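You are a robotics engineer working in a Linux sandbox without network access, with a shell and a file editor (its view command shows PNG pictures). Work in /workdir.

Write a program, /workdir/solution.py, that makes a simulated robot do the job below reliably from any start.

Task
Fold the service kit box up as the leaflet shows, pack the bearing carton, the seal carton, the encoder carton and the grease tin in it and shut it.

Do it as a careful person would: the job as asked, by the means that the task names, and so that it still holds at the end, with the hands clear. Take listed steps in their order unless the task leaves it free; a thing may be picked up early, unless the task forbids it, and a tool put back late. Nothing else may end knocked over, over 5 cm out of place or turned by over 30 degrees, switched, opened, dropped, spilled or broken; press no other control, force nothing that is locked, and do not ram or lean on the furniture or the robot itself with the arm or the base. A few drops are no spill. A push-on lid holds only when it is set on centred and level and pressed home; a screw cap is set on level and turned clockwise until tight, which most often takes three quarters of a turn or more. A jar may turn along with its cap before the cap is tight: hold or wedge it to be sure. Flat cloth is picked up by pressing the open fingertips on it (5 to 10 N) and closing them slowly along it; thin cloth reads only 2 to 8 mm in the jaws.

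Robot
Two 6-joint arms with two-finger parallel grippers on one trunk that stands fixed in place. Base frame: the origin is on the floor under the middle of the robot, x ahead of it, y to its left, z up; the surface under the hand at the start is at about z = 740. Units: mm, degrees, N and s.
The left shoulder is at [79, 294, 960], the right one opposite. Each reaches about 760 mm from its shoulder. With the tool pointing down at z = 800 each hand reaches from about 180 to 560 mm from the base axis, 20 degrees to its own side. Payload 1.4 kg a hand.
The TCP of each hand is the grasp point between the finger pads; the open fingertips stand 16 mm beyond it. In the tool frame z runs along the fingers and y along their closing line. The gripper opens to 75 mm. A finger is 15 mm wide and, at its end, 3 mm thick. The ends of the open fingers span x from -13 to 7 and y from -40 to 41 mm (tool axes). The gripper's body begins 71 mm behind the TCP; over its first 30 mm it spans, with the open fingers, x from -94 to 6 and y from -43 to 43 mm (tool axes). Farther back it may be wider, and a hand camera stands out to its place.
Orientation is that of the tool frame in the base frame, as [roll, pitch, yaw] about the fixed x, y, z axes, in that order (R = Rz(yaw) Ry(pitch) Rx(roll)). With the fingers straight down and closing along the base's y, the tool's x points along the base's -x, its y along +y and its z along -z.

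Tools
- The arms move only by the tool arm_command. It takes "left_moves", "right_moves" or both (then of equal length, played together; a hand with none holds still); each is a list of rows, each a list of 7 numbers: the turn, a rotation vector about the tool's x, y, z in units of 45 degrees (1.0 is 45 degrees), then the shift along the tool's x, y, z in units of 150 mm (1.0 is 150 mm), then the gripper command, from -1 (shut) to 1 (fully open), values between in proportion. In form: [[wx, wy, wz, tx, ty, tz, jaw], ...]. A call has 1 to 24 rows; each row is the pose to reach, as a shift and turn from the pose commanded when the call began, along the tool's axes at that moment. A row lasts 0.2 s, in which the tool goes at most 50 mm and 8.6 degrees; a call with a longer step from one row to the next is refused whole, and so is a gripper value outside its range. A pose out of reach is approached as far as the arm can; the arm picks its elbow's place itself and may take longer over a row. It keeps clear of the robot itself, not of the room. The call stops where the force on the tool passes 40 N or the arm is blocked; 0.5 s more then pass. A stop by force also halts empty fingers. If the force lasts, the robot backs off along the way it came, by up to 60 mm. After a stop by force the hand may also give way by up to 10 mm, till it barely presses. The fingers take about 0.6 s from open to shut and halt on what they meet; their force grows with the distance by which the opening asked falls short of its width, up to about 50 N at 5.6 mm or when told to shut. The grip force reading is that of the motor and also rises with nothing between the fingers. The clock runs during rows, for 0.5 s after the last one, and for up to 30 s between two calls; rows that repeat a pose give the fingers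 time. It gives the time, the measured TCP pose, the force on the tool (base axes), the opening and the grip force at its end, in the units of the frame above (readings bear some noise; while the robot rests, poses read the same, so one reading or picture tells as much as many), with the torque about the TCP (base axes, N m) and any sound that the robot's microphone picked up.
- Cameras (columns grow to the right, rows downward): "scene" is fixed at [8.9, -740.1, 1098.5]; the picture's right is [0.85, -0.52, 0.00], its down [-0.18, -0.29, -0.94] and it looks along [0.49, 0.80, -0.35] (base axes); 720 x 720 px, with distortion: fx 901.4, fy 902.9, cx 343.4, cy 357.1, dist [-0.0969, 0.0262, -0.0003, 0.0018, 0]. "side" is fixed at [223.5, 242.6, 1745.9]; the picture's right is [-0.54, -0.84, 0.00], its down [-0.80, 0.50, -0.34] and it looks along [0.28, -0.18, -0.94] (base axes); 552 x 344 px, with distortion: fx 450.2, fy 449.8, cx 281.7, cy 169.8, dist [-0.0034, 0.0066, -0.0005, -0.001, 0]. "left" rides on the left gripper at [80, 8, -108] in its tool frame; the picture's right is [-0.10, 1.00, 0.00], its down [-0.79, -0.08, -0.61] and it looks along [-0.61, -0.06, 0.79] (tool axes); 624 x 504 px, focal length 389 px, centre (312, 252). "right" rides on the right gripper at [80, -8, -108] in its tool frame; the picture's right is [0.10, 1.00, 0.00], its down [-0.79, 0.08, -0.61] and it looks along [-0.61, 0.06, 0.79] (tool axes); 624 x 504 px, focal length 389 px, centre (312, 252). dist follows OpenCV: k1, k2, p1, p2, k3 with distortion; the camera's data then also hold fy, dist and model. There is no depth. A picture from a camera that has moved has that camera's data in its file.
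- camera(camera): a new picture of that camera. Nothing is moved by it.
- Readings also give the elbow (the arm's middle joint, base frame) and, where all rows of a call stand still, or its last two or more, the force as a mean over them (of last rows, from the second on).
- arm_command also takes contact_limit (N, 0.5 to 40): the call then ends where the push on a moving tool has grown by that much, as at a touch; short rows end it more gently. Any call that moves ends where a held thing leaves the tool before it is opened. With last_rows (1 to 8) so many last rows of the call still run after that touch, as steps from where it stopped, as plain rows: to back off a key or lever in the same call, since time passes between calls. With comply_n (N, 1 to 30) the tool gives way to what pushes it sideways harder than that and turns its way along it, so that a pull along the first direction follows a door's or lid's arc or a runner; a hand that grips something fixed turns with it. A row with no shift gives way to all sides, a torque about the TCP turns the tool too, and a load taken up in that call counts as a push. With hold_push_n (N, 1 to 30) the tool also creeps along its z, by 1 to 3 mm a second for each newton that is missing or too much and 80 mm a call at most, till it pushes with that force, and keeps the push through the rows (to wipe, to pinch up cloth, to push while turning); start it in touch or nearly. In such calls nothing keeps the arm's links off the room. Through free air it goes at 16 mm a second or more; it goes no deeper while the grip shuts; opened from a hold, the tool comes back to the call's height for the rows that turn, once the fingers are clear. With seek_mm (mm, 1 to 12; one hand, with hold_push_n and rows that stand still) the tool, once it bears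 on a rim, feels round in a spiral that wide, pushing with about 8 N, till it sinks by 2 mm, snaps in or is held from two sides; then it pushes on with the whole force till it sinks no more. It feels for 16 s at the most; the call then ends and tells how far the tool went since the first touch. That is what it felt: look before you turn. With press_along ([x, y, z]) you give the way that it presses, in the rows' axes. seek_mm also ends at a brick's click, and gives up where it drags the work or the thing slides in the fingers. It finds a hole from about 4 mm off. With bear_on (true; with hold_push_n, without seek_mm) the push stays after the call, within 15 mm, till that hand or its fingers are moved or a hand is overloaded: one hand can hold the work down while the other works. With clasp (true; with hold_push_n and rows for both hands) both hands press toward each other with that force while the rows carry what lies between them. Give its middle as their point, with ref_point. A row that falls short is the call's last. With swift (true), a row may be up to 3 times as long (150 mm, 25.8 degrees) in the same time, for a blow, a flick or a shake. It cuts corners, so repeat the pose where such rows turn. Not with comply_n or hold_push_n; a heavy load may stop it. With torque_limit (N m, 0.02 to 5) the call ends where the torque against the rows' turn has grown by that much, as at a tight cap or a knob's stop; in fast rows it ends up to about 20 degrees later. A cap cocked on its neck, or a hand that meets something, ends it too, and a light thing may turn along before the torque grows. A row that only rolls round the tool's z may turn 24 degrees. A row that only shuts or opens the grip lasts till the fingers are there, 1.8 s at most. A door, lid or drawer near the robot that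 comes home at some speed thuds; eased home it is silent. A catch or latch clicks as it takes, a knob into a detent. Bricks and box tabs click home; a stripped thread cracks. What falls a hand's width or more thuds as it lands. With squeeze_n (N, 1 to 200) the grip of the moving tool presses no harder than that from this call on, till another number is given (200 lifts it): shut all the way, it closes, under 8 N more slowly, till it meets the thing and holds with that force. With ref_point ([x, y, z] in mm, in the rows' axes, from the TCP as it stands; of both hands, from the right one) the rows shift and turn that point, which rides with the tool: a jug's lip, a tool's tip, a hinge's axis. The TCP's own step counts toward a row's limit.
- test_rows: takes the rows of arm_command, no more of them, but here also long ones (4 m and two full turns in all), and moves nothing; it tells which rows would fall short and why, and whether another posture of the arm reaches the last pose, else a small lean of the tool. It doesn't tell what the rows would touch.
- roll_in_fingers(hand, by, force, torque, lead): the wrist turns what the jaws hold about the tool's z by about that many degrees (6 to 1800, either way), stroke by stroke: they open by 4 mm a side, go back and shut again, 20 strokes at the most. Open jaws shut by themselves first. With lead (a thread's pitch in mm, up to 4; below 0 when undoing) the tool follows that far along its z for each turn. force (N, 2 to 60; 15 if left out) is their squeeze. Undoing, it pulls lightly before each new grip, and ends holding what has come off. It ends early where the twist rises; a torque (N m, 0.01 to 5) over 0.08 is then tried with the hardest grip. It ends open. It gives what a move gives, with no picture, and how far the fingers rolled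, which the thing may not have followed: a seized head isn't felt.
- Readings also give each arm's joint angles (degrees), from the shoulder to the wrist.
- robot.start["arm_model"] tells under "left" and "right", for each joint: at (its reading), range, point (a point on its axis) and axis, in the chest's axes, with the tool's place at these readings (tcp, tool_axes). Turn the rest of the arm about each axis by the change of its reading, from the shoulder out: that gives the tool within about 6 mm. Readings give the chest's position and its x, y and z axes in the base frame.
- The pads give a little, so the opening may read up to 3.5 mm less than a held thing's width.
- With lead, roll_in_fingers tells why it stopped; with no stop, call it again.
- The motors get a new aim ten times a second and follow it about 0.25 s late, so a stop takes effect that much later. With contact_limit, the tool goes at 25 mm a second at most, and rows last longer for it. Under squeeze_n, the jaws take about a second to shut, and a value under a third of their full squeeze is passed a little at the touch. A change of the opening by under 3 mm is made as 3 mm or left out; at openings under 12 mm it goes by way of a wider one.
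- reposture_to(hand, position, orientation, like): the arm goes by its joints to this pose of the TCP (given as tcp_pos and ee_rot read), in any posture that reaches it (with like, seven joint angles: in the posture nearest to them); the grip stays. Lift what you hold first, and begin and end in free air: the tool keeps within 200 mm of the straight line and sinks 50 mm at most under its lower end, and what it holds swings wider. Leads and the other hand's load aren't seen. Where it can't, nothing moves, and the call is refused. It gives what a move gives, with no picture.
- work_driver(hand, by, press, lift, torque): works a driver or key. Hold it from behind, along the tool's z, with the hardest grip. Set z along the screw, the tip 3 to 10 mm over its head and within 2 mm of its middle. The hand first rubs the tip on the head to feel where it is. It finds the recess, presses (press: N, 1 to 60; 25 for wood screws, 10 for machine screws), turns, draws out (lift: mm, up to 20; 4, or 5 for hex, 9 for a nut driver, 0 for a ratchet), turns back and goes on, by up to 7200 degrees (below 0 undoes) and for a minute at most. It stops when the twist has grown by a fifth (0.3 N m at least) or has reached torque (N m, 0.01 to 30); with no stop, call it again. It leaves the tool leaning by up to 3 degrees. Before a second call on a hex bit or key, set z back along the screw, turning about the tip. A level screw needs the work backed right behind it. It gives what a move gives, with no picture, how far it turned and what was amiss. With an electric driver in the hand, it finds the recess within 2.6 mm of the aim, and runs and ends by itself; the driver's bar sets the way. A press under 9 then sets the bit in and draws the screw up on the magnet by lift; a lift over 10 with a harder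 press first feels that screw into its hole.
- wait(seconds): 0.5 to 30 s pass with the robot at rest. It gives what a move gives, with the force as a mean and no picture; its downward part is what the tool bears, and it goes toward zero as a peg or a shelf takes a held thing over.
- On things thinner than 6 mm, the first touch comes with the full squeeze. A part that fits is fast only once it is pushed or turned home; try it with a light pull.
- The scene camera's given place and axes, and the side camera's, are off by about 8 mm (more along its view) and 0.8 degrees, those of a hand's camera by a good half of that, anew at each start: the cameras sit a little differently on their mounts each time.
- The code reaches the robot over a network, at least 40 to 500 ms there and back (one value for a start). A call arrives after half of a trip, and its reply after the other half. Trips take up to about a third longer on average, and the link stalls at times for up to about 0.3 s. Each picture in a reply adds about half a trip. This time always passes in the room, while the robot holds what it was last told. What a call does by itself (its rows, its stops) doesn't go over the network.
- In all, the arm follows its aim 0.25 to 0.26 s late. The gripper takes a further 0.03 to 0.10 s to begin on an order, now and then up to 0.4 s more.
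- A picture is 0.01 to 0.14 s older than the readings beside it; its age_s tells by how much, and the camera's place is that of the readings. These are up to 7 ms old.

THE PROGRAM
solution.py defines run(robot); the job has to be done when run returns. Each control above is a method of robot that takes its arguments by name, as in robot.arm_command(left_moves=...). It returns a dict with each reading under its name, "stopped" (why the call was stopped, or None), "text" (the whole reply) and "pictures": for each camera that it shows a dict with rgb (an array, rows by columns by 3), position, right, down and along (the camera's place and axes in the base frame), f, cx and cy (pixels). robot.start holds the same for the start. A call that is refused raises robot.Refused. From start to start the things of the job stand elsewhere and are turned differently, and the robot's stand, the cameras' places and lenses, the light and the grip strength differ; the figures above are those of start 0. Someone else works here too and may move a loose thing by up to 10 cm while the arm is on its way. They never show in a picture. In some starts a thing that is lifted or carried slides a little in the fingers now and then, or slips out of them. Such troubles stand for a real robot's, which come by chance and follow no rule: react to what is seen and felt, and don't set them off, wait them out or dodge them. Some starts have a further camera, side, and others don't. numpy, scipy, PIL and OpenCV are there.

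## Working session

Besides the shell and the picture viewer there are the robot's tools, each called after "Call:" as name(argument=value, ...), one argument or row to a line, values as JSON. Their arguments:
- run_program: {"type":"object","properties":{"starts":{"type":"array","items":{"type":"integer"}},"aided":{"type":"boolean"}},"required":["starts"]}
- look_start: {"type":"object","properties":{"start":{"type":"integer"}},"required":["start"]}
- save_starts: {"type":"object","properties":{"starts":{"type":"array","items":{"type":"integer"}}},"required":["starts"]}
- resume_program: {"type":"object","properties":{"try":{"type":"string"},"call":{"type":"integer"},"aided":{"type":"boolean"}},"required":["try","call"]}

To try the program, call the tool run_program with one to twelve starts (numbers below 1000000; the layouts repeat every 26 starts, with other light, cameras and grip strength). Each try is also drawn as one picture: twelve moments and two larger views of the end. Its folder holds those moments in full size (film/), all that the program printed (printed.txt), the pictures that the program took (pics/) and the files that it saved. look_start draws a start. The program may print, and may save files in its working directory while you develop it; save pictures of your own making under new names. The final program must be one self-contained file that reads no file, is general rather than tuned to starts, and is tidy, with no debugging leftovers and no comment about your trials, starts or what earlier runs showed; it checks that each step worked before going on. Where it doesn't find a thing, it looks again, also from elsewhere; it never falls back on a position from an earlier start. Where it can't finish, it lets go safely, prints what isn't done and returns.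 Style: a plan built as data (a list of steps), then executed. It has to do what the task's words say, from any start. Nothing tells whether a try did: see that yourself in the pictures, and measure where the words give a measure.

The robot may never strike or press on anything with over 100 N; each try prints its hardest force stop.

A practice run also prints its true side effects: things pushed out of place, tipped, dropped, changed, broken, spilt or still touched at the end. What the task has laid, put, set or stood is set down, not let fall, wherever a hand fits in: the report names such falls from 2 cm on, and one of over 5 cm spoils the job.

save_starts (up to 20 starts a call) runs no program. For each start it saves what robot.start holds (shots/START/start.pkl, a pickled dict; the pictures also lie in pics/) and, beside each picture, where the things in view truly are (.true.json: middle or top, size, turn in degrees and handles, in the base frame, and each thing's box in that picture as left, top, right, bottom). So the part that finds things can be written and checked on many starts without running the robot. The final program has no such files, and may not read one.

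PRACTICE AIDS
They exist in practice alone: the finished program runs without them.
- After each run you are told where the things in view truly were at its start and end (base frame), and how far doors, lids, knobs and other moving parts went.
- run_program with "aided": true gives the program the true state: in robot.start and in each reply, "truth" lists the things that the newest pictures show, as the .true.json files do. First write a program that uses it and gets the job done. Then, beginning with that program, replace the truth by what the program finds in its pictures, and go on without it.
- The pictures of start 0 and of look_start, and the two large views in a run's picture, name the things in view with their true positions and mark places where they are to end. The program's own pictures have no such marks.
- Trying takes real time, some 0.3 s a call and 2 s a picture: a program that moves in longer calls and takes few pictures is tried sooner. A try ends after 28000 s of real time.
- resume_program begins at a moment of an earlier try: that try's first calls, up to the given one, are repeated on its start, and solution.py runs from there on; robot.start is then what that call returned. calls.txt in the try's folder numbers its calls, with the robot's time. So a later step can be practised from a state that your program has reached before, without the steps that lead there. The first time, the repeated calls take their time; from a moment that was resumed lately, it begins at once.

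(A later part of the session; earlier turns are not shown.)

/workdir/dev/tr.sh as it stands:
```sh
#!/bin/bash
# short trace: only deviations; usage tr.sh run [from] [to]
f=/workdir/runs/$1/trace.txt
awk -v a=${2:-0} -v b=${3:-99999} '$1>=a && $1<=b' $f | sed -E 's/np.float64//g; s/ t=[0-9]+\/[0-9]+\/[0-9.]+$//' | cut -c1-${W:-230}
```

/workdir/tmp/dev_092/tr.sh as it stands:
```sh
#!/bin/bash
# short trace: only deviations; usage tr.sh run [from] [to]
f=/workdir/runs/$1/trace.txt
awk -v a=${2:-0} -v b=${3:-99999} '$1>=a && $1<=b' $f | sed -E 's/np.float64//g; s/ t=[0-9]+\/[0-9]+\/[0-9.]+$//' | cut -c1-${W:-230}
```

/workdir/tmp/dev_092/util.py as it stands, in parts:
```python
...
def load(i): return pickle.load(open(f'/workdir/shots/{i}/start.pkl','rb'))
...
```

```bash
cd /workdir; f(){ W=260 bash dev/tr.sh $1 $2 $3 | sed -E 's/\| \[[^]]*\]//' | grep -v -E "HELPED"; }; f 093_start1 238 246; f 093_start6 60 68;  f 093_start6 175 190; f 093_start6 205 222; f 093_start6 440 448; f 093_start16 160 176
```

```text
238    roll 56.9 out (44,31) in (-3,-2) ph36 w58 S3 [2, -2, 21] 37mm 8°  ls=76 wt=22 iw=22 rs=77 @318,-109,0
241 look r to [[1, 2, 0]] [(93, 0), (160, 1)] box 314,-111,0 d(-4,-2,0.1) s-=76 s+=77 to=4(+3) in=4(-4) 
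245    ! stopped in row 4 (right hand): the force on the tool passed its limit at 40 N (the readings are from after the stop); the commanded pose is now the me
245 TROUBLE pinch top stopped in row 4 (right hand): the force on the tool passed its limit at 40 N (the readings are from after the stop); the commanded pose is now the measured one
62    touch out (50,-4) in (-14,-2) ph-2 w64 S4 [2, -4, 11] 31mm 4°  rs=22 @406,-35,-154
64    roll 60.9 out (51,-6) in (-13,-4) ph-1 w64 S13 [-1, 0, 21] 61mm 8°  rs=22 @406,-35,-154
65    roll 58.3 out (49,5) in (-11,-4) ph8 w60 S7 [-2, 1, 21] 60mm 7°  rs=36 @406,-35,-154
66    roll 55.4 out (44,14) in (-10,-3) ph18 w56 S3 [3, -6, 20] 61mm 6°  rs=48 @406,-35,-154
67    ! stopped in row 2 (left hand): the force on the tool passed its limit at 40 N (the readings are from after the stop); the commanded pose is now the mea
67    roll 49.6 out (44,19) in (-7,2) ph18 w53 S0 [0, -1, 1] 0mm 0°  rs=23 @412,-34,-155
175 look rs  [[5, 0, 0]] [(83, 0), (343, 2)] box 361,2,209 d(-12,-3,-0.3) s+=77 
175 == pinch side- [('left', (-55, -1, 0), 0.8)]
178 look l  [[1, 1, 1]] [(117, 2)] box 361,3,209 d(-12,-2,0.1) s+=77 
183    touch out (53,-5) in (-14,-3) ph-2 w67 S6 [3, -2, 13] 35mm 4°  rs=77 @374,5,-151
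185    ! left hand out of reach, approached as far as the arm can: row 1 (row 1: the arm can't take that pose from this posture; short by 0.0 mm and 5.0 degree
185    roll 63.2 out (52,-2) in (-9,-0) ph-2 w62 S0 [0, 0, 0] 0mm 0°  rs=77 @371,3,-151
186    ! stopped in row 3 (left hand): the force on the tool passed its limit at 46 N (the readings are from after the stop); the commanded pose is now the mea
186    roll 61.4 out (47,7) in (-14,6) ph1 w62 S0 [-6, 2, 3] 0mm 0°  rs=77 @371,3,-151
187    roll 59.3 out (41,9) in (-15,-7) ph16 w58 S0 [-2, -2, 29] 60mm 6°  rs=77 @371,4,-151
188    roll 54.6 out (26,25) in (-16,-7) ph38 w53 S0 [-6, -1, 31] 76mm 13°  rs=77 @371,4,-151
209    touch out (53,-6) in (-17,-3) ph-2 w70 S3 [2, 0, 14] 36mm 4°  rs=76 @365,0,-149
211    roll 66.6 out (51,-2) in (-15,1) ph-3 w66 S0 [-2, 1, 1] 61mm 3°  rs=76 @359,-4,-148
212    roll 64.8 out (51,2) in (-14,-5) ph6 w66 S0 [0, 0, 24] 55mm 4°  rs=76 @359,-4,-148
213    roll 62.5 out (45,12) in (-15,-5) ph16 w63 S0 [-2, -2, 24] 59mm 5°  rs=76 @359,-4,-148
214    roll 57.2 out (31,28) in (-16,-6) ph36 w58 S0 [-4, -1, 26] 74mm 11°  rs=76 @359,-4,-148
217 look l s- [[-8, 3, 0]] [(128, 0), (351, 0)] box 347,-4,212 d(-12,0,-0.0) s+=76 
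222    touch out (51,-5) in (-13,-3) ph-2 w63 S7 [-1, 1, 12] 37mm 5°  rs=76 @360,-4,-148
440    roll 60.9 out (51,14) in (-9,-5) ph18 w63 S6 [-2, 0, 24] 31mm 3°  iw=10 wt=30 rs=75 ls=78 @342,5,-178
441    roll 55.7 out (38,32) in (-3,-4) ph41 w54 S3 [2, 0, 20] 47mm 8°  iw=14 wt=47 rs=75 ls=78 @343,3,-178
444 look l to [[0, 0, 0]] [(63, 2), (464, 10)] box 328,1,183 d(-15,-2,0.8) s-=78 s+=75 to=20 
448    ! stopped in row 5 (left hand): the force on the tool passed its limit at 40 N (the readings are from after the stop); the commanded pose is now the mea
448 TROUBLE pinch top stopped in row 5 (left hand): the force on the tool passed its limit at 40 N (the readings are from after the stop); the commanded pose is now the measured one
161    stand out (53,-0) in (-22,-1) ph0 w75 S0 [4, 1, 8] 21mm 2°  ls=76 rs=31 @391,-77,-30
162    at w66.7 out (45,-4) in (-23,-3) ph-1 w68 S6 [6, -1, 18] 51mm 6°  ls=76 rs=31 @391,-78,-30
163    at w58.5 out (37,9) in (-20,-3) ph12 w58 S0 [6, 0, 16] 63mm 9°  ls=76 rs=50 @390,-76,-31
164    ! stopped in row 2 (right hand): the force on the tool passed its limit at 40 N (the readings are from after the stop); the commanded pose is now the me
167 look r s+ [[13, 1, 0]] [(54, 0), (201, 0)] box 373,-70,-32 d(-8,-3,0.3) s-=76 s+=30 
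171    stand out (53,-3) in (-22,-1) ph-1 w74 S0 [1, 0, 10] 20mm 2°  ls=76 rs=30 @381,-67,-32
172    at w66.4 out (41,-5) in (-25,-3) ph-2 w66 S0 [7, 0, 19] 48mm 5°  ls=76 rs=30 @381,-67,-32
173    at w58.2 out (34,8) in (-23,-4) ph11 w58 S0 [6, -2, 20] 59mm 9°  ls=76 rs=50 @380,-66,-32
174    at w47.0 out (23,16) in (-20,-4) ph25 w47 S1 [8, -2, 16] 71mm 13°  ls=76 rs=65 @377,-63,-33
175    ! stopped in row 4 (right hand): the held thing left the tool; the commanded pose is now the measured one
176    at w33.3 out (3,13) in (-23,-5) ph36 w32 S0 [4, -6, 18] 76mm 15°  ls=76 rs=91 @373,-57,-33
```

```bash
cd /workdir; cat dev/p2_robot.py; sed -n 1,159p dev/p6_plan.py
```

```text
# ------------------------------------------------------------------ motion

OPEN, TIP = 75.0, 16.0
WORK_MIDDLE = vec(400, 0, 750)
MOST_GIVE = 102.0  # an arm that trails its command by much more counts as blocked


def true_pose(hand, q, error):
    """The TCP's pose, given the errors of the six readings and of the arm's mount."""
    tcp, axes = forward(hand, q + error[:6])
    tilt = turned_by(error[9:12])
    return (tcp - WORK_MIDDLE) @ tilt.T + WORK_MIDDLE + error[6:9], tilt @ axes


class Trouble(Exception):
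    """A step did not go as planned."""


@dataclass
class Goal:
    """A point of the tool, where it is to be, and the force it is to exert there."""
    point: np.ndarray
    axes: np.ndarray
    jaw: float
    offset: np.ndarray = field(default_factory=lambda: vec(0, 0, TIP))
    force: np.ndarray = field(default_factory=lambda: np.zeros(3))
    moment: np.ndarray = field(default_factory=lambda: np.zeros(3))

    @property
    def tcp(self):
        return self.point - apply(self.axes, self.offset)

    @classmethod
    def stack(cls, goals):
        return cls(*(np.array([getattr(g, f.name) for g in goals], float) for f in fields(cls)))

    def slack(self, **changes):
        return replace(self, force=0 * self.force, moment=0 * self.moment, **changes)

    def shifted(self, by, **changes):
        return replace(self, point=self.point + by, **changes)

    def toward(self, other, share):
        mix = lambda a, b: a + (b - a) * share
        offset = mix(self.offset, other.offset)
        axes = self.axes @ turned_by(turn_of(self.axes.T @ other.axes) * share)
        return Goal(mix(self.point, other.point), axes, mix(self.jaw, other.jaw), offset,
                    mix(self.force, other.force), mix(self.moment, other.moment))


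class Arm:
    """One arm: what it was last told, what it reads, and how far the readings are off."""

    def __init__(self, name, reply):
        self.name = name
        self.error = np.zeros(12)
        self.read(reply)
        self.commanded = (self.read_tcp, self.read_axes)
        self.jaw = min(self.width, OPEN)
        self.settle()

    def read(self, reply):
        get = lambda key: np.array(reply[f"{self.name}_{key}"], float)
        self.read_tcp = get("tcp_pos")
        self.read_axes = Rotation.from_euler("xyz", get("ee_rot"), degrees=True).as_matrix()
        self.q = inverse(self.name, self.read_tcp, self.read_axes)
        self.width, self.grip = float(get("grip_width")), float(get("finger_force"))
        self.load = get("ft_force")

    def pose(self):
        return true_pose(self.name, self.q, self.error)

    def at(self, offset=(0, 0, TIP)):
        tcp, axes = self.pose()
        return tcp + axes @ np.asarray(offset, float)

    def settle(self):
        """Take the commanded pose as the start of the next path."""
        tcp, axes = true_pose(self.name, inverse(self.name, *self.commanded), self.error)
        self.goal = Goal(tcp + TIP * axes[:, 2], axes, self.jaw)

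    def demands(self, goal):
        """The joint readings at a goal, how much farther the joints are sent for its force, and the way that this asks of the TCP."""
        back = turned_by(-self.error[9:])
        tcp, point = ((p - WORK_MIDDLE - self.error[6:9]) @ back.T + WORK_MIDDLE for p in (goal.tcp, goal.point))
        q = inverse(self.name, tcp, back @ goal.axes)
        turns, give = yielding(self.name, q, point, goal.force, goal.moment)
        return q - self.error[:6], turns * (MOST_GIVE / np.maximum(give, MOST_GIVE))[..., None], give

    def joints_for(self, goal):
        return sum(self.demands(goal)[:2])


class Body:
    """Both arms and the cameras."""

    def __init__(self, robot):
        self.robot = robot
        self.reply = robot.start
        self.arms = {h: Arm(h, robot.start) for h in HANDS}
        self.sounds = []

    def picture(self, camera):
        return self.robot.camera(camera=camera)["pictures"][camera]

    def paced(self, stops, step, turn):
        """Rows through the stops, given as (joint angles, jaw) per hand, none of them too long."""
        rows = {h: [(inverse(h, *self.arms[h].commanded), self.arms[h].jaw)] for h in stops}
        for k in range(max(map(len, stops.values()))):
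            legs = {h: (rows[h][-1], s[min(k, len(s) - 1)]) for h, s in stops.items()}
            count = 1
            for h, ((a, _), (b, _)) in legs.items():
                tcp, axes = forward(h, np.clip(np.linspace(a, b, 21), JOINT_LOW, JOINT_HIGH))
                turns = turn_of(axes[:-1].transpose(0, 2, 1) @ axes[1:])
                count = max(count, math.ceil(20 * np.linalg.norm(np.diff(tcp, axis=0), axis=1).max() / step),
                            math.ceil(20 * np.linalg.norm(turns, axis=1).max() / turn))
            for h, ((a, jaw_a), (b, jaw_b)) in legs.items():
                rows[h] += zip(np.linspace(a, b, count + 1)[1:], np.linspace(jaw_a, jaw_b, count + 1)[1:])
        return {h: r[1:] for h, r in rows.items()}

    def play(self, stops, step=45.0, turn=8.0, carrying=False, **options):
        """Run the hands through their stops together. True if they got to the end."""
        while all(stops.values()):
            rows, moves, last = self.paced(stops, step, turn), {}, {}
            for h, r in rows.items():
                tcp0, axes0 = self.arms[h].commanded
                moves[f"{h}_moves"] = []
                for q, jaw in r[:24]:
                    tcp, axes = forward(h, np.clip(q, JOINT_LOW, JOINT_HIGH))
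                    row = [*turn_of(axes0.T @ axes) / 45, *axes0.T @ (tcp - tcp0) / 150,
                           np.clip(2 * jaw / OPEN - 1, -1, 1)]
                    moves[f"{h}_moves"].append([float(x) for x in row])
                    last[h] = (tcp, axes), jaw
            self.reply = reply = self.robot.arm_command(**moves, **options)
            self.sounds += re.findall(r"click|thud|crack", "".join(re.findall(r"heard:.*", reply["text"])))
            short = [h for h in rows if f"{h} hand out of reach" in reply["text"]]
            for h, arm in self.arms.items():
                arm.read(reply)
                if h in rows:
                    arm.commanded, arm.jaw = last[h]
                    if reply["stopped"] or h in short:
                        arm.commanded = (arm.read_tcp, arm.read_axes)
            slipped = re.search(r"row (\d+).*held thing left", reply["stopped"] or "")
            if short or reply["stopped"] and (carrying or not slipped):
                for h in rows:
                    self.arms[h].settle()
                return False
            done = min(int(slipped[1]), len(r) - 1) if slipped else 24
            stops = {h: r[done:] for h, r in rows.items()}
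        return True

    def follow(self, paths, step=30.0, turn=6.0, hold=0, **options):
        """Move the hands through their goals together, on straight lines."""
        stops = {h: [] for h in paths}
        for k in range(max(map(len, paths.values()))):
            legs = {h: (self.arms[h].goal, p[min(k, len(p) - 1)]) for h, p in paths.items()}
            count = 1
            for h, (a, b) in legs.items():
                (p0, r0), (p1, r1) = (forward(h, self.arms[h].joints_for(g)) for g in (a, b))
                count = max(count, math.ceil(np.linalg.norm(p1 - p0) / step),
                            math.ceil(np.linalg.norm(turn_of(r0.T @ r1)) / turn))
            for h, (a, b) in legs.items():
                goals = [a.toward(b, (i + 1) / count) for i in range(count)]
                stops[h] += [(self.arms[h].joints_for(g), g.jaw) for g in goals]
                self.arms[h].goal = b
        return self.play({h: s + s[-1:] * hold for h, s in stops.items()}, 48.0, 8.4, **options)

    def move(self, hand, *goals, **options):
        return self.follow({hand: goals}, **options)


# ---------------------------------------------------------------- planning

@dataclass
class Block:
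    """Something in the room that the arms keep clear of."""
    centre: np.ndarray
    axes: np.ndarray
    half: np.ndarray

    def gaps(self, points):
        beyond = np.maximum(np.abs((points - self.centre) @ self.axes) - self.half, 0)
        return np.sqrt((beyond * beyond).sum(-1))


def panel_blocks(box, without=()):
    blocks = []
    for name, (r, t) in list(box.frames().items())[1:]:
        low, high = PANELS[name].outline.min(0), PANELS[name].outline.max(0)
        if name not in without:
            blocks.append(Block(r @ (low + high) / 2 + t, r, (high - low + CARD * EZ) / 2))
    return blocks


@dataclass
class Way:
    """One way for a hand to do its part: the poses it passes, and how unwelcome the way is."""
    hand: str
    goals: list
    cost: float = 0.0
    detail: object = None
    balls: np.ndarray = None


def unease(gap, scale=8.0):
    """Small where there is room to spare, and prohibitive where there is none."""
    return np.exp(-np.maximum(gap, 0) / scale) * 3 + (gap < 0) * (10 - gap)


PROHIBITIVE = 10.0
REST = {"left": vec(5, 8, 88, 80, 0, 0), "right": vec(-5, 8, 88, 80, 0, 0)}


def other(hand):
    return HANDS[1 - HANDS.index(hand)]


def self_unease(told):
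    return unease(trunk_gap(told) - 6) + unease(ball_gaps(told, told, HAND, UPPER) - 10)


def room_unease(points, blocks, part=BEYOND_TIPS):
    points, radii = points[..., part, :], RADII[part]
    gaps = points[..., 2] - TABLE
    for block in blocks:
        gaps = np.minimum(gaps, block.gaps(points))
    return unease((gaps - radii).min(-1) - 2, 5.0)


def off_table(points, edge):
    """Whether a fingertip that is to bear on the table is beyond its edge."""
    return ((points[..., TIPS, 2] < TABLE + 8) & (points[..., TIPS, 0] < edge + 4)).any((-1, -2))


def strain(arm, goals):
    """How near the joints come to their ends, and the arm to being blocked, over a row of goals."""
    slack, turns, give = arm.demands(goals)
    room = np.minimum(joint_room(slack + turns), joint_room(slack)).min(-1)
    return unease(room - 3, 6.0) + unease(1.22 * MOST_GIVE - give.max(-1), 20.0), slack + turns


def stacked(ways):
    return Goal.stack([Goal.stack(w.goals) for w in ways])


def rank(body, ways, blocks, edge, most=300):
    """The ways that are in reach and clear of everything, the best first."""
    ranked = []
    for hand in HANDS:
        own = [w for w in ways if w.hand == hand]
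        if not own:
            continue
        goals = stacked(own)
        cost, told = strain(body.arms[hand], goals)
        cost += [w.cost for w in own]
        keep = np.array([k for k in np.argsort(cost)[:2 * most] if cost[k] < PROHIBITIVE], int)
        if len(keep):
            points = [balls(hand, q[keep], goals.jaw[keep]) for q in (told, inverse(hand, goals.tcp, goals.axes))]
            cost = cost[keep] + self_unease(points[0]).max(1) + room_unease(points[1], blocks).max(1)
            cost += PROHIBITIVE * off_table(points[1], edge)
            ranked += [replace(own[k], cost=c, balls=np.concatenate([p, q]))
                       for k, c, p, q in zip(keep, cost, *points) if c < PROHIBITIVE]
    return sorted(ranked, key=lambda w: w.cost)[:most]


def strain_elsewhere(arm, ways, box, places):
    """The least strain on an arm if the box, and its ways with it, lay at each of the places (x, y, yaw)."""
    own = [w for w in ways if w.hand == arm.name]
    own = own[::len(own) // 60 | 1]
    goals, costs = stacked(own), []
    for part in np.array_split(places, len(places) // 60 + 1):
        turn = rot(EZ, part[:, 2] - box.yaw)[:, None, None]
        point = apply(turn, goals.point - vec(*box.centre, 0)) + (part * (1, 1, 0))[:, None, None]
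        moved = Goal(point, turn @ goals.axes, goals.jaw, goals.offset, apply(turn, goals.force), apply(turn, goals.moment))
        costs.append((strain(arm, moved)[0] + [w.cost for w in own]).min(1))
    return np.concatenate(costs)


def best_pair(workers, helpers, extra):
    """The two ways, one for each hand, that go together best."""
    best, lowest = None, np.inf
    for worker in workers:
        costs = np.array([worker.cost + w.cost + extra(worker, w) if w.hand != worker.hand else np.inf for w in helpers])
        able = np.nonzero(costs < min(lowest, PROHIBITIVE))[0]
        if len(able):
            theirs = np.array([helpers[k].balls for k in able])
            gaps = np.min([ball_gaps(own, theirs, OUTERMOST, OUTERMOST) for own in worker.balls], (0, 2))
            costs = costs[able] + unease(gaps - 10, 12.0)
            if costs.min() < min(lowest, PROHIBITIVE):
                helper, lowest = helpers[able[costs.argmin()]], costs.min()
                best = replace(worker, cost=lowest - helper.cost), helper
    if best is None:
        raise Trouble("the two hands do not both get there")
    return best


def route(body, hand, end, jaw, blocks):
    """Joint angles to pass on a clear way to `end`, or None."""
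    arm, idle = body.arms[hand], body.arms[other(hand)]
    start, chance = inverse(hand, *arm.commanded), np.random.default_rng(0)
    still = balls(idle.name, np.array([idle.q, inverse(idle.name, *idle.commanded)]), vec(idle.jaw, idle.jaw))

    def trouble(q):
        told, true = balls(hand, q, jaw), balls(hand, q + arm.error[:6], jaw) + arm.error[6:9]
        crowding = unease(ball_gaps(told[..., None, :, :], still, OUTERMOST, OUTERMOST).min(-1) - 12)
        return self_unease(told) + crowding + room_unease(true, blocks, np.s_[:])

    def excess(q):
        """Only near its ends may the way be as tight as they are."""
        allowed = 1.5
        for tight, pose in zip(trouble(np.array([start, end])), (start, end)):
            near = np.linalg.norm(forward(hand, q)[0] - forward(hand, pose)[0], axis=-1) < 25
            allowed = np.maximum(allowed, (tight + 0.5) * near)
        return trouble(q) - allowed

    raised = lambda q, by: q + by * vec(0, -1, 0.1, 0.9, 0, 0)
    tries = [[(start, end)], [(raised(start, a), raised(end, b)) for a, b in product((6, 12, 20, 30), repeat=2)]]
    for spread in (8, 12, 25, 40):
        tries.append([tuple(raised(q, 14) + chance.normal(0, spread, 6) * (0.7, 0.5, 0.6, 0.8, 0.7, 1) for q in (start, end))
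                      for _ in range(30)])
    for vias in tries:
        corners = np.clip([(start, *via, end) for via in vias], JOINT_LOW + 1, JOINT_HIGH - 1)
        worst = excess(np.linspace(corners[:, :-1], corners[:, 1:], 12, axis=2)).max((1, 2))
        length = np.abs(np.diff(corners, axis=1)).max(2).sum(1)
        for k in np.argsort(worst + length / 60):
            if worst[k] <= 0 and excess(np.linspace(corners[k, :-1], corners[k, 1:], 60, axis=1)).max() <= 0.3:
                return [q for q, before in zip(corners[k, 1:], corners[k]) if np.abs(q - before).max() > 0.1] or [end]
    return None
```

```bash
cd /workdir; python3 - <<'EOF'
import pickle,numpy as np
def show(run,ns,h):
    L={n:(name,r) for n,name,r,_ in pickle.load(open(f'runs/{run}/log.pkl','rb'))}
    for n in ns:
        name,r=L[n]
        if name!='arm_command': continue
        print(n,r['time'],np.round(r[h+'_joint angles'],0).tolist(),r[h+'_ft_force'],r[h+'_tcp_pos'],r[h+'_grip_width'],[x[:260] for x in r['text'].split('\n') if 'reach' in x or 'stopped' in x])
show('093_start6',range(182,189),'left'); show('093_start6',range(208,214),'left'); show('093_start6',range(445,449),'left')
show('093_start1',range(242,246),'right');show('093_start16',range(161,165),'right')
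EOF
sed -n 60,134p dev/p1_math.py; sed -n 182,187p runs/093_start6/calls.txt | cut -c1-600
```

```text
182 306.7 [30.0, 55.0, 0.0, 75.0, 47.0, 88.0, -31.0] [-3.0, 0.9, 11.2] [443.9, 96.8, 755.1] 74.8 []
183 308.4 [30.0, 55.0, 0.0, 76.0, 47.0, 88.0, -31.0] [2.9, -1.5, 13.0] [442.0, 95.2, 755.4] 66.6 []
184 309.5 [30.0, 56.0, 0.0, 74.0, 48.0, 88.0, -30.0] [-1.3, 1.4, 21.2] [442.4, 96.0, 752.7] 66.6 []
185 310.8 [30.0, 56.0, 0.0, 74.0, 49.0, 88.0, -30.0] [0.2, 0.4, -0.1] [443.9, 95.6, 758.1] 61.5 ["left hand out of reach, approached as far as the arm can: row 1 (row 1: the arm can't take that pose from this posture; short by 0.0 mm and 5.0 degrees)"]
186 312.1 [31.0, 50.0, 0.0, 82.0, 43.0, 90.0, -30.0] [-5.7, 2.5, 2.8] [435.0, 98.6, 766.9] 61.5 ['stopped in row 3 (left hand): the force on the tool passed its limit at 46 N (the readings are from after the stop); the commanded pose is now the measured one']
187 313.9 [38.0, 48.0, 0.0, 90.0, 34.0, 105.0, -23.0] [-1.7, -1.7, 28.6] [427.2, 93.3, 761.8] 57.8 []
188 315.8 [47.0, 46.0, 0.0, 100.0, 21.0, 127.0, -18.0] [-5.6, -1.3, 31.0] [413.8, 85.4, 768.1] 53.0 []
208 346.1 [30.0, 52.0, 0.0, 81.0, 43.0, 87.0, -28.0] [4.8, -3.1, 13.9] [432.0, 97.0, 755.6] 74.8 []
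209 347.4 [31.0, 52.0, 0.0, 81.0, 43.0, 87.0, -28.0] [1.7, -0.1, 14.1] [429.9, 95.1, 755.6] 70.0 []
210 348.3 [31.0, 54.0, 0.0, 78.0, 47.0, 88.0, -28.0] [-4.8, 3.6, 23.4] [431.1, 96.6, 752.7] 63.2 []
211 350.2 [31.0, 54.0, 0.0, 77.0, 49.0, 88.0, -28.0] [-1.5, 1.0, 0.7] [427.5, 98.3, 758.1] 66.3 []
212 351.3 [34.0, 50.0, 0.0, 84.0, 41.0, 96.0, -24.0] [-0.4, -0.4, 23.6] [425.3, 96.7, 758.5] 66.0 []
213 352.4 [38.0, 47.0, 0.0, 91.0, 35.0, 105.0, -21.0] [-1.5, -2.1, 23.5] [419.3, 92.2, 763.6] 62.6 []
445 702.4 [25.0, 26.0, 0.0, 123.0, 26.0, 89.0, 28.0] [4.8, -0.4, -1.1] [323.4, 152.2, 779.3] 75.1 []
446 703.3 [25.0, 25.0, 0.0, 122.0, 28.0, 88.0, 28.0] [-0.6, 0.1, -1.9] [315.5, 155.2, 783.7] 75.1 []
447 704.1 [25.0, 24.0, 0.0, 122.0, 29.0, 88.0, 28.0] [1.2, -0.5, -2.1] [315.5, 153.9, 788.7] 75.1 []
448 705.8 [25.0, 29.0, 0.0, 124.0, 21.0, 88.0, 28.0] [0.2, 1.4, 1.5] [318.5, 151.8, 758.6] 75.1 ['stopped in row 5 (left hand): the force on the tool passed its limit at 40 N (the readings are from after the stop); the commanded pose is now the measured one']
242 374.2 [4.0, 22.0, 0.0, 131.0, 27.0, 86.0, 3.0] [0.2, 1.1, 1.5] [297.9, -269.9, 771.9] 75.0 []
243 375.0 [4.0, 22.0, 0.0, 131.0, 26.0, 86.0, 3.0] [3.3, -0.6, -0.9] [298.9, -267.8, 772.3] 75.0 []
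244 375.8 [4.0, 21.0, 0.0, 131.0, 26.0, 86.0, 4.0] [1.2, -0.8, -0.8] [302.1, -267.0, 774.5] 75.0 []
245 377.0 [4.0, 26.0, 0.0, 131.0, 24.0, 86.0, 3.0] [1.0, 0.3, 1.1] [299.4, -267.1, 757.7] 75.0 ['stopped in row 4 (right hand): the force on the tool passed its limit at 40 N (the readings are from after the stop); the commanded pose is now the measured one']
161 304.9 [20.0, 49.0, 0.0, 87.0, 41.0, 87.0, -37.0] [3.8, 1.3, 7.6] [451.6, -174.8, 757.3] 75.0 []
162 306.1 [20.0, 49.0, 0.0, 87.0, 41.0, 86.0, -37.0] [6.1, -0.7, 17.9] [448.0, -172.0, 754.6] 67.8 []
163 307.7 [25.0, 42.0, 0.0, 99.0, 28.0, 96.0, -33.0] [5.6, 0.4, 15.9] [442.2, -167.5, 760.9] 58.1 []
164 308.8 [25.0, 42.0, 0.0, 100.0, 27.0, 98.0, -32.0] [0.4, 0.2, 0.6] [446.6, -170.0, 765.5] 53.0 ['stopped in row 2 (right hand): the force on the tool passed its limit at 40 N (the readings are from after the stop); the commanded pose is now the measured one']
def apply(matrices, vectors):
    return np.einsum("...ij,...j->...i", matrices, vectors)


def tool_axes(facing, lean=0.0, roll=0.0):
    """Fingers down with the camera side toward the heading `facing`. The hand's body
    then leans toward the camera side by `lean`, and to the left of it by `roll`."""
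    return rot(EZ, facing) @ rot(EX, -roll) @ rot(EY, lean) @ np.diag([1.0, -1.0, -1.0])


# -------------------------------------------------------------- kinematics

ARM_BASE = {"left": vec(60, 300, 960), "right": vec(60, -300, 960)}
SHOULDER_OFFSET, UPPER_ARM, WRIST_LINK = 20.0, 264.0, 74.0
FOREARM = vec(245, 0, 60)
WRIST_IN_TOOL = vec(-44, 0, -166.3)
TOOL_AT_REST = np.diag([-1.0, 1.0, -1.0])
JOINT_LOW = vec(-145, -88, 24, -88, -88, -118)
JOINT_HIGH = vec(145, 118, 175, 88, 88, 118)
JOINT_STIFFNESS = vec(80, 80, 80, 20, 10, 10)  # N m / rad


def chain(hand, q):
    """Places and axes of the six joints, and the pose of the TCP."""
    q = np.asarray(q, float)
    r1 = rot(EZ, q[..., 0])
    r2 = r1 @ rot(EY, q[..., 1])
    r3 = r2 @ rot(EY, q[..., 2] - 90)
    r4 = r3 @ rot(EY, q[..., 3] - 90)
    r5 = r4 @ rot(EX, -q[..., 4])
    axes = r5 @ rot(EZ, -q[..., 5]) @ TOOL_AT_REST
    shoulder = ARM_BASE[hand] + SHOULDER_OFFSET * r1[..., 0]
    elbow = shoulder + UPPER_ARM * r2[..., 2]
    knuckle = elbow + r3 @ FOREARM
    wrist = knuckle - WRIST_LINK * r4[..., 2]
    places = np.stack([ARM_BASE[hand] + 0 * wrist, shoulder, elbow, knuckle, wrist, wrist], -2)
    pitch = r1[..., 1]
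    spins = np.stack([r1[..., 2], pitch, pitch, pitch, -r4[..., 0], -r5[..., 2]], -2)
    return places, spins, wrist - axes @ WRIST_IN_TOOL, axes


def forward(hand, q):
    return chain(hand, q)[2:]


def inverse(hand, tcp, axes):
    """Joint angles for a pose. Beyond reach the elbow angle runs on below its range."""
    w = tcp + axes @ WRIST_IN_TOOL - ARM_BASE[hand]
    q1 = np.degrees(np.arctan2(w[..., 1], w[..., 0]))
    m = rot(EZ, -q1) @ axes @ TOOL_AT_REST
    q5 = np.degrees(np.arcsin(np.clip(m[..., 1, 2], -1, 1)))
    pitch = np.degrees(np.arctan2(m[..., 0, 2], m[..., 2, 2]))
    q6 = np.degrees(np.arctan2(-m[..., 1, 0], m[..., 1, 1]))
    out = np.hypot(w[..., 0], w[..., 1]) - SHOULDER_OFFSET + WRIST_LINK * sind(pitch)
    up = w[..., 2] + WRIST_LINK * cosd(pitch)
    fore, span = np.linalg.norm(FOREARM), np.hypot(out, up)
    cos_bend = (span ** 2 - UPPER_ARM ** 2 - fore ** 2) / (2 * UPPER_ARM * fore)
    bend = np.degrees(np.arccos(np.clip(cos_bend, -1, 1)))
    q2 = np.degrees(np.arctan2(out, up) - np.arctan2(fore * sind(bend), UPPER_ARM + fore * cosd(bend)))
    q3 = bend + heading(FOREARM[::2])
    q4 = wrap(pitch + 180 - q2 - q3)
    return np.stack([q1, q2, q3 - np.maximum(span - UPPER_ARM - fore, 0) / 3, q4, q5, q6], -1)


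def joint_room(q):
    """Degrees left to the nearest end of a joint's range."""
    return np.minimum(q - JOINT_LOW, JOINT_HIGH - q).min(-1)


def yielding(hand, q, point, force, moment):
    """How far the joints give under a load, and how far that takes the TCP."""
    places, spins, tcp, _ = chain(hand, q)
    turns = (apply(np.cross(spins, point[..., None, :] - places), force) / 1000 + apply(spins, moment)) / JOINT_STIFFNESS
    give = (np.cross(spins, tcp[..., None, :] - places) * turns[..., None]).sum(-2)
    return np.degrees(turns), np.linalg.norm(give, axis=-1)
182 306.7 s arm_command
183 308.4 s arm_command
184 309.5 s arm_command
185 310.8 s arm_command
186 312.1 s arm_command
187 313.9 s arm_command
```

```bash
cd /workdir; cat dev/p7f_main.py; sed -n 95,201p dev/p5_belief.py; cat dev/p7a_slide.py
```

```text
# ----------------------------------------------------------------- the plan

ATTEMPTS = 3


def make_plan(job):
    """The steps in the leaflet's order, but that the lid's wings and flap are creased while it lies flat.
    If no side is in easy reach, one of these comes first: the blank is then slid by it."""
    near, far = "-+" if cosd(job.box.yaw) > 0 else "+-"
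    sides = [[Pinch("side" + mark, 35, STARTED), Fold("side" + mark, 92, 76, limit=156)] for mark in (near, far)]
    rims = [[Pinch(name, 35, STARTED), Fold(name, angle, least)]
            for name, angle, least in (("wing" + far, 92, 85), ("wing" + near, 92, 85), ("flap", 66, 56))]
    ease = {steps[0].name: sum(effort(job, step, job.box)[0] for step in steps) for steps in sides + rims}
    easiest = lambda steps: ease[steps[0].name]
    sides.sort(key=easiest)
    plan = list(min(rims, key=easiest)) if easiest(sides[0]) > 2 * GOOD_ENOUGH else []
    plan += sides[0] + sides[1] + [Pinch("top", 30, 22)]
    plan += [Twist(f"{end} ear{mark}", 91, 82) for end in ("front", "back") for mark in (near, far)]
    plan += [Hoist("front", 28, 18), Roll("inner", 100, 90)]
    plan += sum(rims, []) + [Peel("back", 15, 11), Raise("back", 35, 27)]
    return plan + [Pack(name) for name in CELLS] + [Shut("lid", 90)]


def carry_out(job, plan):
    """Do the steps in their order. Returns those that are left undone."""
    for k, step in enumerate(plan):
        for _ in range(ATTEMPTS):
            if step.done(job):
                break
            try:
                step.prepare(job)
                step.act(job, *arrange(job, plan[k:]))
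            except Trouble as trouble:
                print(f"{step}: {trouble}")
                job.note("TROUBLE", step, trouble)
                job.let_go()
        if not step.done(job):
            return plan[k:]
        job.ck()
    return []
        camera = replace(view.given, position=place, axes=axes)
        found = fingertips(view, camera.project(FINGER_APEX))
        if found is None:
            return
        mount = np.arange(len(self.x))[BLOCK[view.name]][-6:]
        tips = lambda change: camera.moved(change).project(FINGER_APEX).ravel()
        slope = np.zeros((4, len(self.x)))
        slope[:, mount] = np.transpose([tips(self.x[mount] + e) - tips(self.x[mount]) for e in np.eye(6)])
        gain = self.cov @ slope.T @ np.linalg.inv(slope @ self.cov @ slope.T + 1.5 ** 2 * np.eye(4))
        self.x = self.x + gain @ (found.ravel() - tips(self.x[mount]))
        self.cov = self.cov - gain @ slope @ self.cov

    def slopes(self, view, x, panels, places, normals):
        """Pixels of points on the box, and how they move along their normals with the state."""
        box, steady = self.box_of(x), self.camera(view, x)
        camera, points = steady.moved(x[BLOCK["blur"]]), placed(box, panels, places)
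        pixels = camera.project(points)
        local = np.column_stack([normals * camera.focal, -(normals * (pixels - camera.centre)).sum(1)])
        pull = local @ camera.axes.T / np.maximum(camera.depth(points), 10)[:, None]
        about = lambda centre: np.radians(np.cross(points - centre, pull))
        by_camera = -np.hstack([pull, about(camera.position)])
        slope = np.zeros((len(points), len(x)))
        for k in range(len(x))[BLOCK[view.name]]:
            other = self.camera(view, x + 0.01 * (np.arange(len(x)) == k))
            slope[:, k] = by_camera @ np.r_[other.position - steady.position, turn_of(other.axes @ steady.axes.T)] / 0.01
        slope[:, BLOCK["blur"]] = np.hstack([by_camera[:, :3] @ camera.axes, by_camera[:, 3:] @ camera.axes])
        slope[:, BLOCK["place"]] = np.column_stack([pull[:, :2], about(box.at(0, 0))[:, 2]])
        for k, (name, (r, t)) in enumerate(list(box.frames().items())[1:]):
            slope[:, FOLD[name]] = about(r @ PANELS[name].pivot + t) @ r @ PANELS[name].axis * CARRIED_BY[panels, k]
        return pixels, slope

    def fit(self, view, reaches=(24, 16, 10, 6, 4, 3), without=(), seeming=None):
        """Draw the model onto a picture's edges, beginning where the box seems to lie if that is given."""
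        self.assume(BLOCK["blur"], 0, PICTURE_DOUBT)
        prior, x = np.linalg.inv(self.cov), self.x.copy()
        information, chosen = prior, ~edges_of(without)
        for reach in (8,) * bool(seeming) + reaches:
            view.camera = self.camera(view, x).moved(x[BLOCK["blur"]])
            panels, places, found, normals = outline(view, seeming) if seeming else match_outline(view, self.box_of(x), reach, chosen)
            if len(found) < 8:
                break
            for _ in range(2):
                pixels, slope = self.slopes(view, x, panels, places, normals)
                miss, scale = ((pixels - found) * normals).sum(1), max(0.7, reach / 4)
                weight = 1 / (scale ** 2 + (0 * miss if seeming else miss ** 2)) / 4
                information = prior + slope.T @ (slope * weight[:, None])
                x = x - np.linalg.solve(information, slope.T @ (weight * miss) + prior @ (x - self.x))
            seeming = None
        self.x, self.cov = x, np.linalg.inv(information)
        view.camera = self.camera(view, x).moved(x[BLOCK["blur"]])

    def seeming_place(self, views, span, turn):
        """Where in the neighbourhood of its last place the box's shape fits the card in the pictures best."""
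        box, sights = self.box, [(view, view.evidence("card")) for view in views]
        for span, turn, cell, step in ((span, turn, 5, 4), (15, 4, 2, 1)):
            centre, yaw, _ = locate(sights, box.solids(), box.centre, box.yaw + np.arange(-turn, turn + 1, step), span, cell)
            box = replace(box, centre=centre, yaw=yaw)
        return box

    def refresh(self, views):
        for view in views:
            view.camera = self.camera(view, self.x)
        for hand, arm in self.body.arms.items():
            arm.error = self.x[BLOCK[hand]][:12].copy()

    def misfit(self, views):
        """The share of the model's outline that the pictures speak against."""
        right, wrong = np.sum([agreement(view, self.box) for view in views], 0)
        return wrong / (right + wrong + 15)

    def search(self, views, places, span, turn):
        """Find the box anew around one of several places. Returns the misfit."""
        x, cov, results = self.x, self.cov, []
        for place in places:
            self.x, self.cov = x.copy(), cov.copy()
            self.expect_place(place, 25)
            self.refresh(views)
            self.expect_place(self.seeming_place(views, span, turn), 25)
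            for view in views:
                self.refresh([view])
                self.fit(view, (16, 10, 6, 4, 3), seeming=self.seeming_place([view], 110, 8))
            self.refresh(views)
            results.append((self.misfit(views), self.x, self.cov))
        misfit, self.x, self.cov = min(results, key=lambda result: result[0])
        self.refresh(views)
        return misfit

    def scan(self, views, folds):
        """Try each crease's angles through its range, and take those that explain the pictures best."""
        trials = list(product(*(np.arange(low, high + 1.0, 2.5 * len(folds)) for low, high in folds.values())))
        boxes = [self.box.folded(dict(zip(folds, trial))) for trial in trials]
        best = trials[np.argmax(sum(likeness(view, boxes, edges_of(family(*folds))) for view in views))]
        self.assume([FOLD[name] for name in folds], best, 2.0 * len(folds))

    def follow(self, views, folds, moved):
        """Bring the belief up to date with new pictures. Returns the misfit."""
        self.loosen(BLOCK["place"], (moved, moved, moved / 3))
        self.loosen(BLOCK["folds"], 0.5 * (self.x[BLOCK["folds"]] > 5))
        if folds:
            for view in views:
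                self.fit(view, without=family(*folds))
            self.refresh(views)
            self.scan(views, folds)
        for view in views:
            self.fit(view, (8, 5, 3) if folds else (24, 16, 10, 6, 4, 3))
        self.refresh(views)
        return self.misfit(views)


# --------------------------------------------------------- sliding the box

def carried(goal, box, there):
    """A goal that has moved with the box."""
    turn = rot(EZ, there.yaw - box.yaw)
    return replace(goal, point=there.at(0, 0) + turn @ (goal.point - box.at(0, 0)), axes=turn @ goal.axes)


HANDLES = {"side+": (-35, 0, 35), "side-": (-35, 0, 35), "wing+": (225,), "wing-": (225,), "flap": (0,)}


def slide(job, goal):
    """Take the box by a panel that stands up, and slide it to a place or a part of the way."""
    box = job.box
    walls = {n: places for n, places in HANDLES.items() if box.angles[n] > 55 and ("side" in n or box.angles["back"] < 5)}
    grips = job.plan(hold_ways(box, walls), box, walls) if walls else []
    for share in (1, 0.6, 0.3):
        there = box.toward(goal, share)
        later = lambda w: [carried(g, box, b) for g in w.goals for b in (box.toward(there, 0.5), there)]
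        ways = [replace(w, goals=w.goals + later(w), cost=w.cost + 2 * ("side" not in w.detail.name)) for w in grips]
        ways = rank(job.body, ways, list(job.things.values()), job.edge)
        if ways:
            break
    else:
        raise Trouble("the box cannot be slid")
    way, hand = ways[0], ways[0].hand
    job.note("slide", hand, way.detail.name, way.detail.stance, "%.1f" % way.cost)
    job.rest(other(hand))
    hold(job, way)
    end = wall_grip(way.detail, there, 0, UPRIGHT).shifted(-job.miss(hand, wall_grip(way.detail, job.box, 0, UPRIGHT)))
    job.move(hand, end, step=15, turn=3)
    release(job, hand, end.shifted(job.aim(hand, end, 2.5)))
    job.belief.expect_place(there, 10)
    job.look(hand, "scene")
    turn = rot(EZ, job.box.yaw - box.yaw)
    for thing in job.things.values():
        if box.holds(thing.centre):
            thing.centre, thing.axes = job.box.at(0, 0) + turn @ (thing.centre - box.at(0, 0)), turn @ thing.axes


def crowding(job, box, there):
    """How unwelcome a place for the box is, for the table's edge and what stands in the way."""
    def overlaps(b):
        points = b.outline()
        gaps = [t.gaps(points * LEVEL + (TABLE + 2) * EZ).min() for t in job.things.values() if not box.holds(t.centre)]
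        return np.array(gaps)

    fixed = np.array([name not in CELLS for name, t in job.things.items() if not box.holds(t.centre)])
    least = np.min([overlaps(box.toward(there, share)) for share in (0.25, 0.5, 0.75, 1)], 0)
    struck = least < np.minimum(overlaps(box) - 1, np.where(fixed, 25, 8))
    points = there.outline()
    overhang = min(there.centre[0] - 65, points[:, 0].mean() - 70) < job.edge or points[:, 0].min() < 175
    return (struck * np.where(fixed, PROHIBITIVE, 1.5)).sum() + PROHIBITIVE * overhang


GOOD_ENOUGH = 4.5


def effort(job, step, box):
    """The chosen ways for a step, and their cost."""
    try:
        ways = step.choose(job, box)
    except Trouble:
        return 2 * PROHIBITIVE, None
    return sum(w.cost for w in ways), ways


def rough_effort(job, step, box, places):
    """A quick estimate of a step's cost with the box at each of the places."""
    workers, helpers = step.workers(job, box), step.helpers(job, box)
    costs = [strain_elsewhere(job.arms[h], workers, box, places) for h in HANDS]
    if helpers:
        costs = [c + strain_elsewhere(job.arms[other(h)], helpers, box, places) for c, h in zip(costs, HANDS)]
    return np.minimum(*costs)


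def better_place(job, steps, present):
    """A place for the box that suits the next step, and if it can be those after it."""
    box = job.box
    if all(box.angles[name] < 55 for name in HANDLES):
        return None
    places = np.array(list(product(range(330, 520, 25), range(-160, 161, 40), np.arange(-45, 46, 15) + 180 * round(box.yaw / 180))), float)
    boxes = [replace(box, centre=p[:2], yaw=p[2]) for p in places]
    extra = np.array([crowding(job, box, b) + box.distance(b) / 250 for b in boxes])
    keep = np.nonzero(extra < PROHIBITIVE)[0]
    rough, later = rough_effort(job, steps[0], box, places[keep]), steps[0].outcome(box)
    keep, rough = keep[rough < PROHIBITIVE], rough[rough < PROHIBITIVE]
    if not len(keep):
        return None
    for step in steps[1:4]:
        extra[keep] += 0.3 * np.minimum(rough_effort(job, step, later, places[keep]), 2 * GOOD_ENOUGH)
        later = step.outcome(later)
    best, lowest, tried = None, np.inf, []
    for k in keep[np.argsort(rough + extra[keep])]:
        if len(tried) >= (8 if best else 25):
            break
        if all(boxes[k].distance(b) > 45 for b in tried):
            tried.append(boxes[k])
            cost = effort(job, steps[0], boxes[k])[0]
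            if cost < min(0.75 * present, PROHIBITIVE) and cost + extra[k] < lowest:
                best, lowest = boxes[k], cost + extra[k]
    return best


def arrange(job, steps):
    """Ways for the first of the steps. The box is slid to a better place first if they are awkward."""
    cost, ways = effort(job, steps[0], job.box)
    for allowed in steps[0].comfort + vec(0, 2, 4, 5):
        there = better_place(job, steps, cost) if cost > allowed else None
        if there is None:
            break
        job.note("awkward", steps[0], "%.1f" % cost, "to", there.centre, there.yaw)
        slide(job, there)
        cost, ways = effort(job, steps[0], job.box)
    if ways is None:
        raise Trouble("it is out of reach")
    job.note("==", steps[0], [(w.hand, getattr(w.detail, "stance", None) or str(w.detail)[-24:], round(float(w.cost), 1)) for w in ways])
    job.make_room(ways[-1])
    return ways
```

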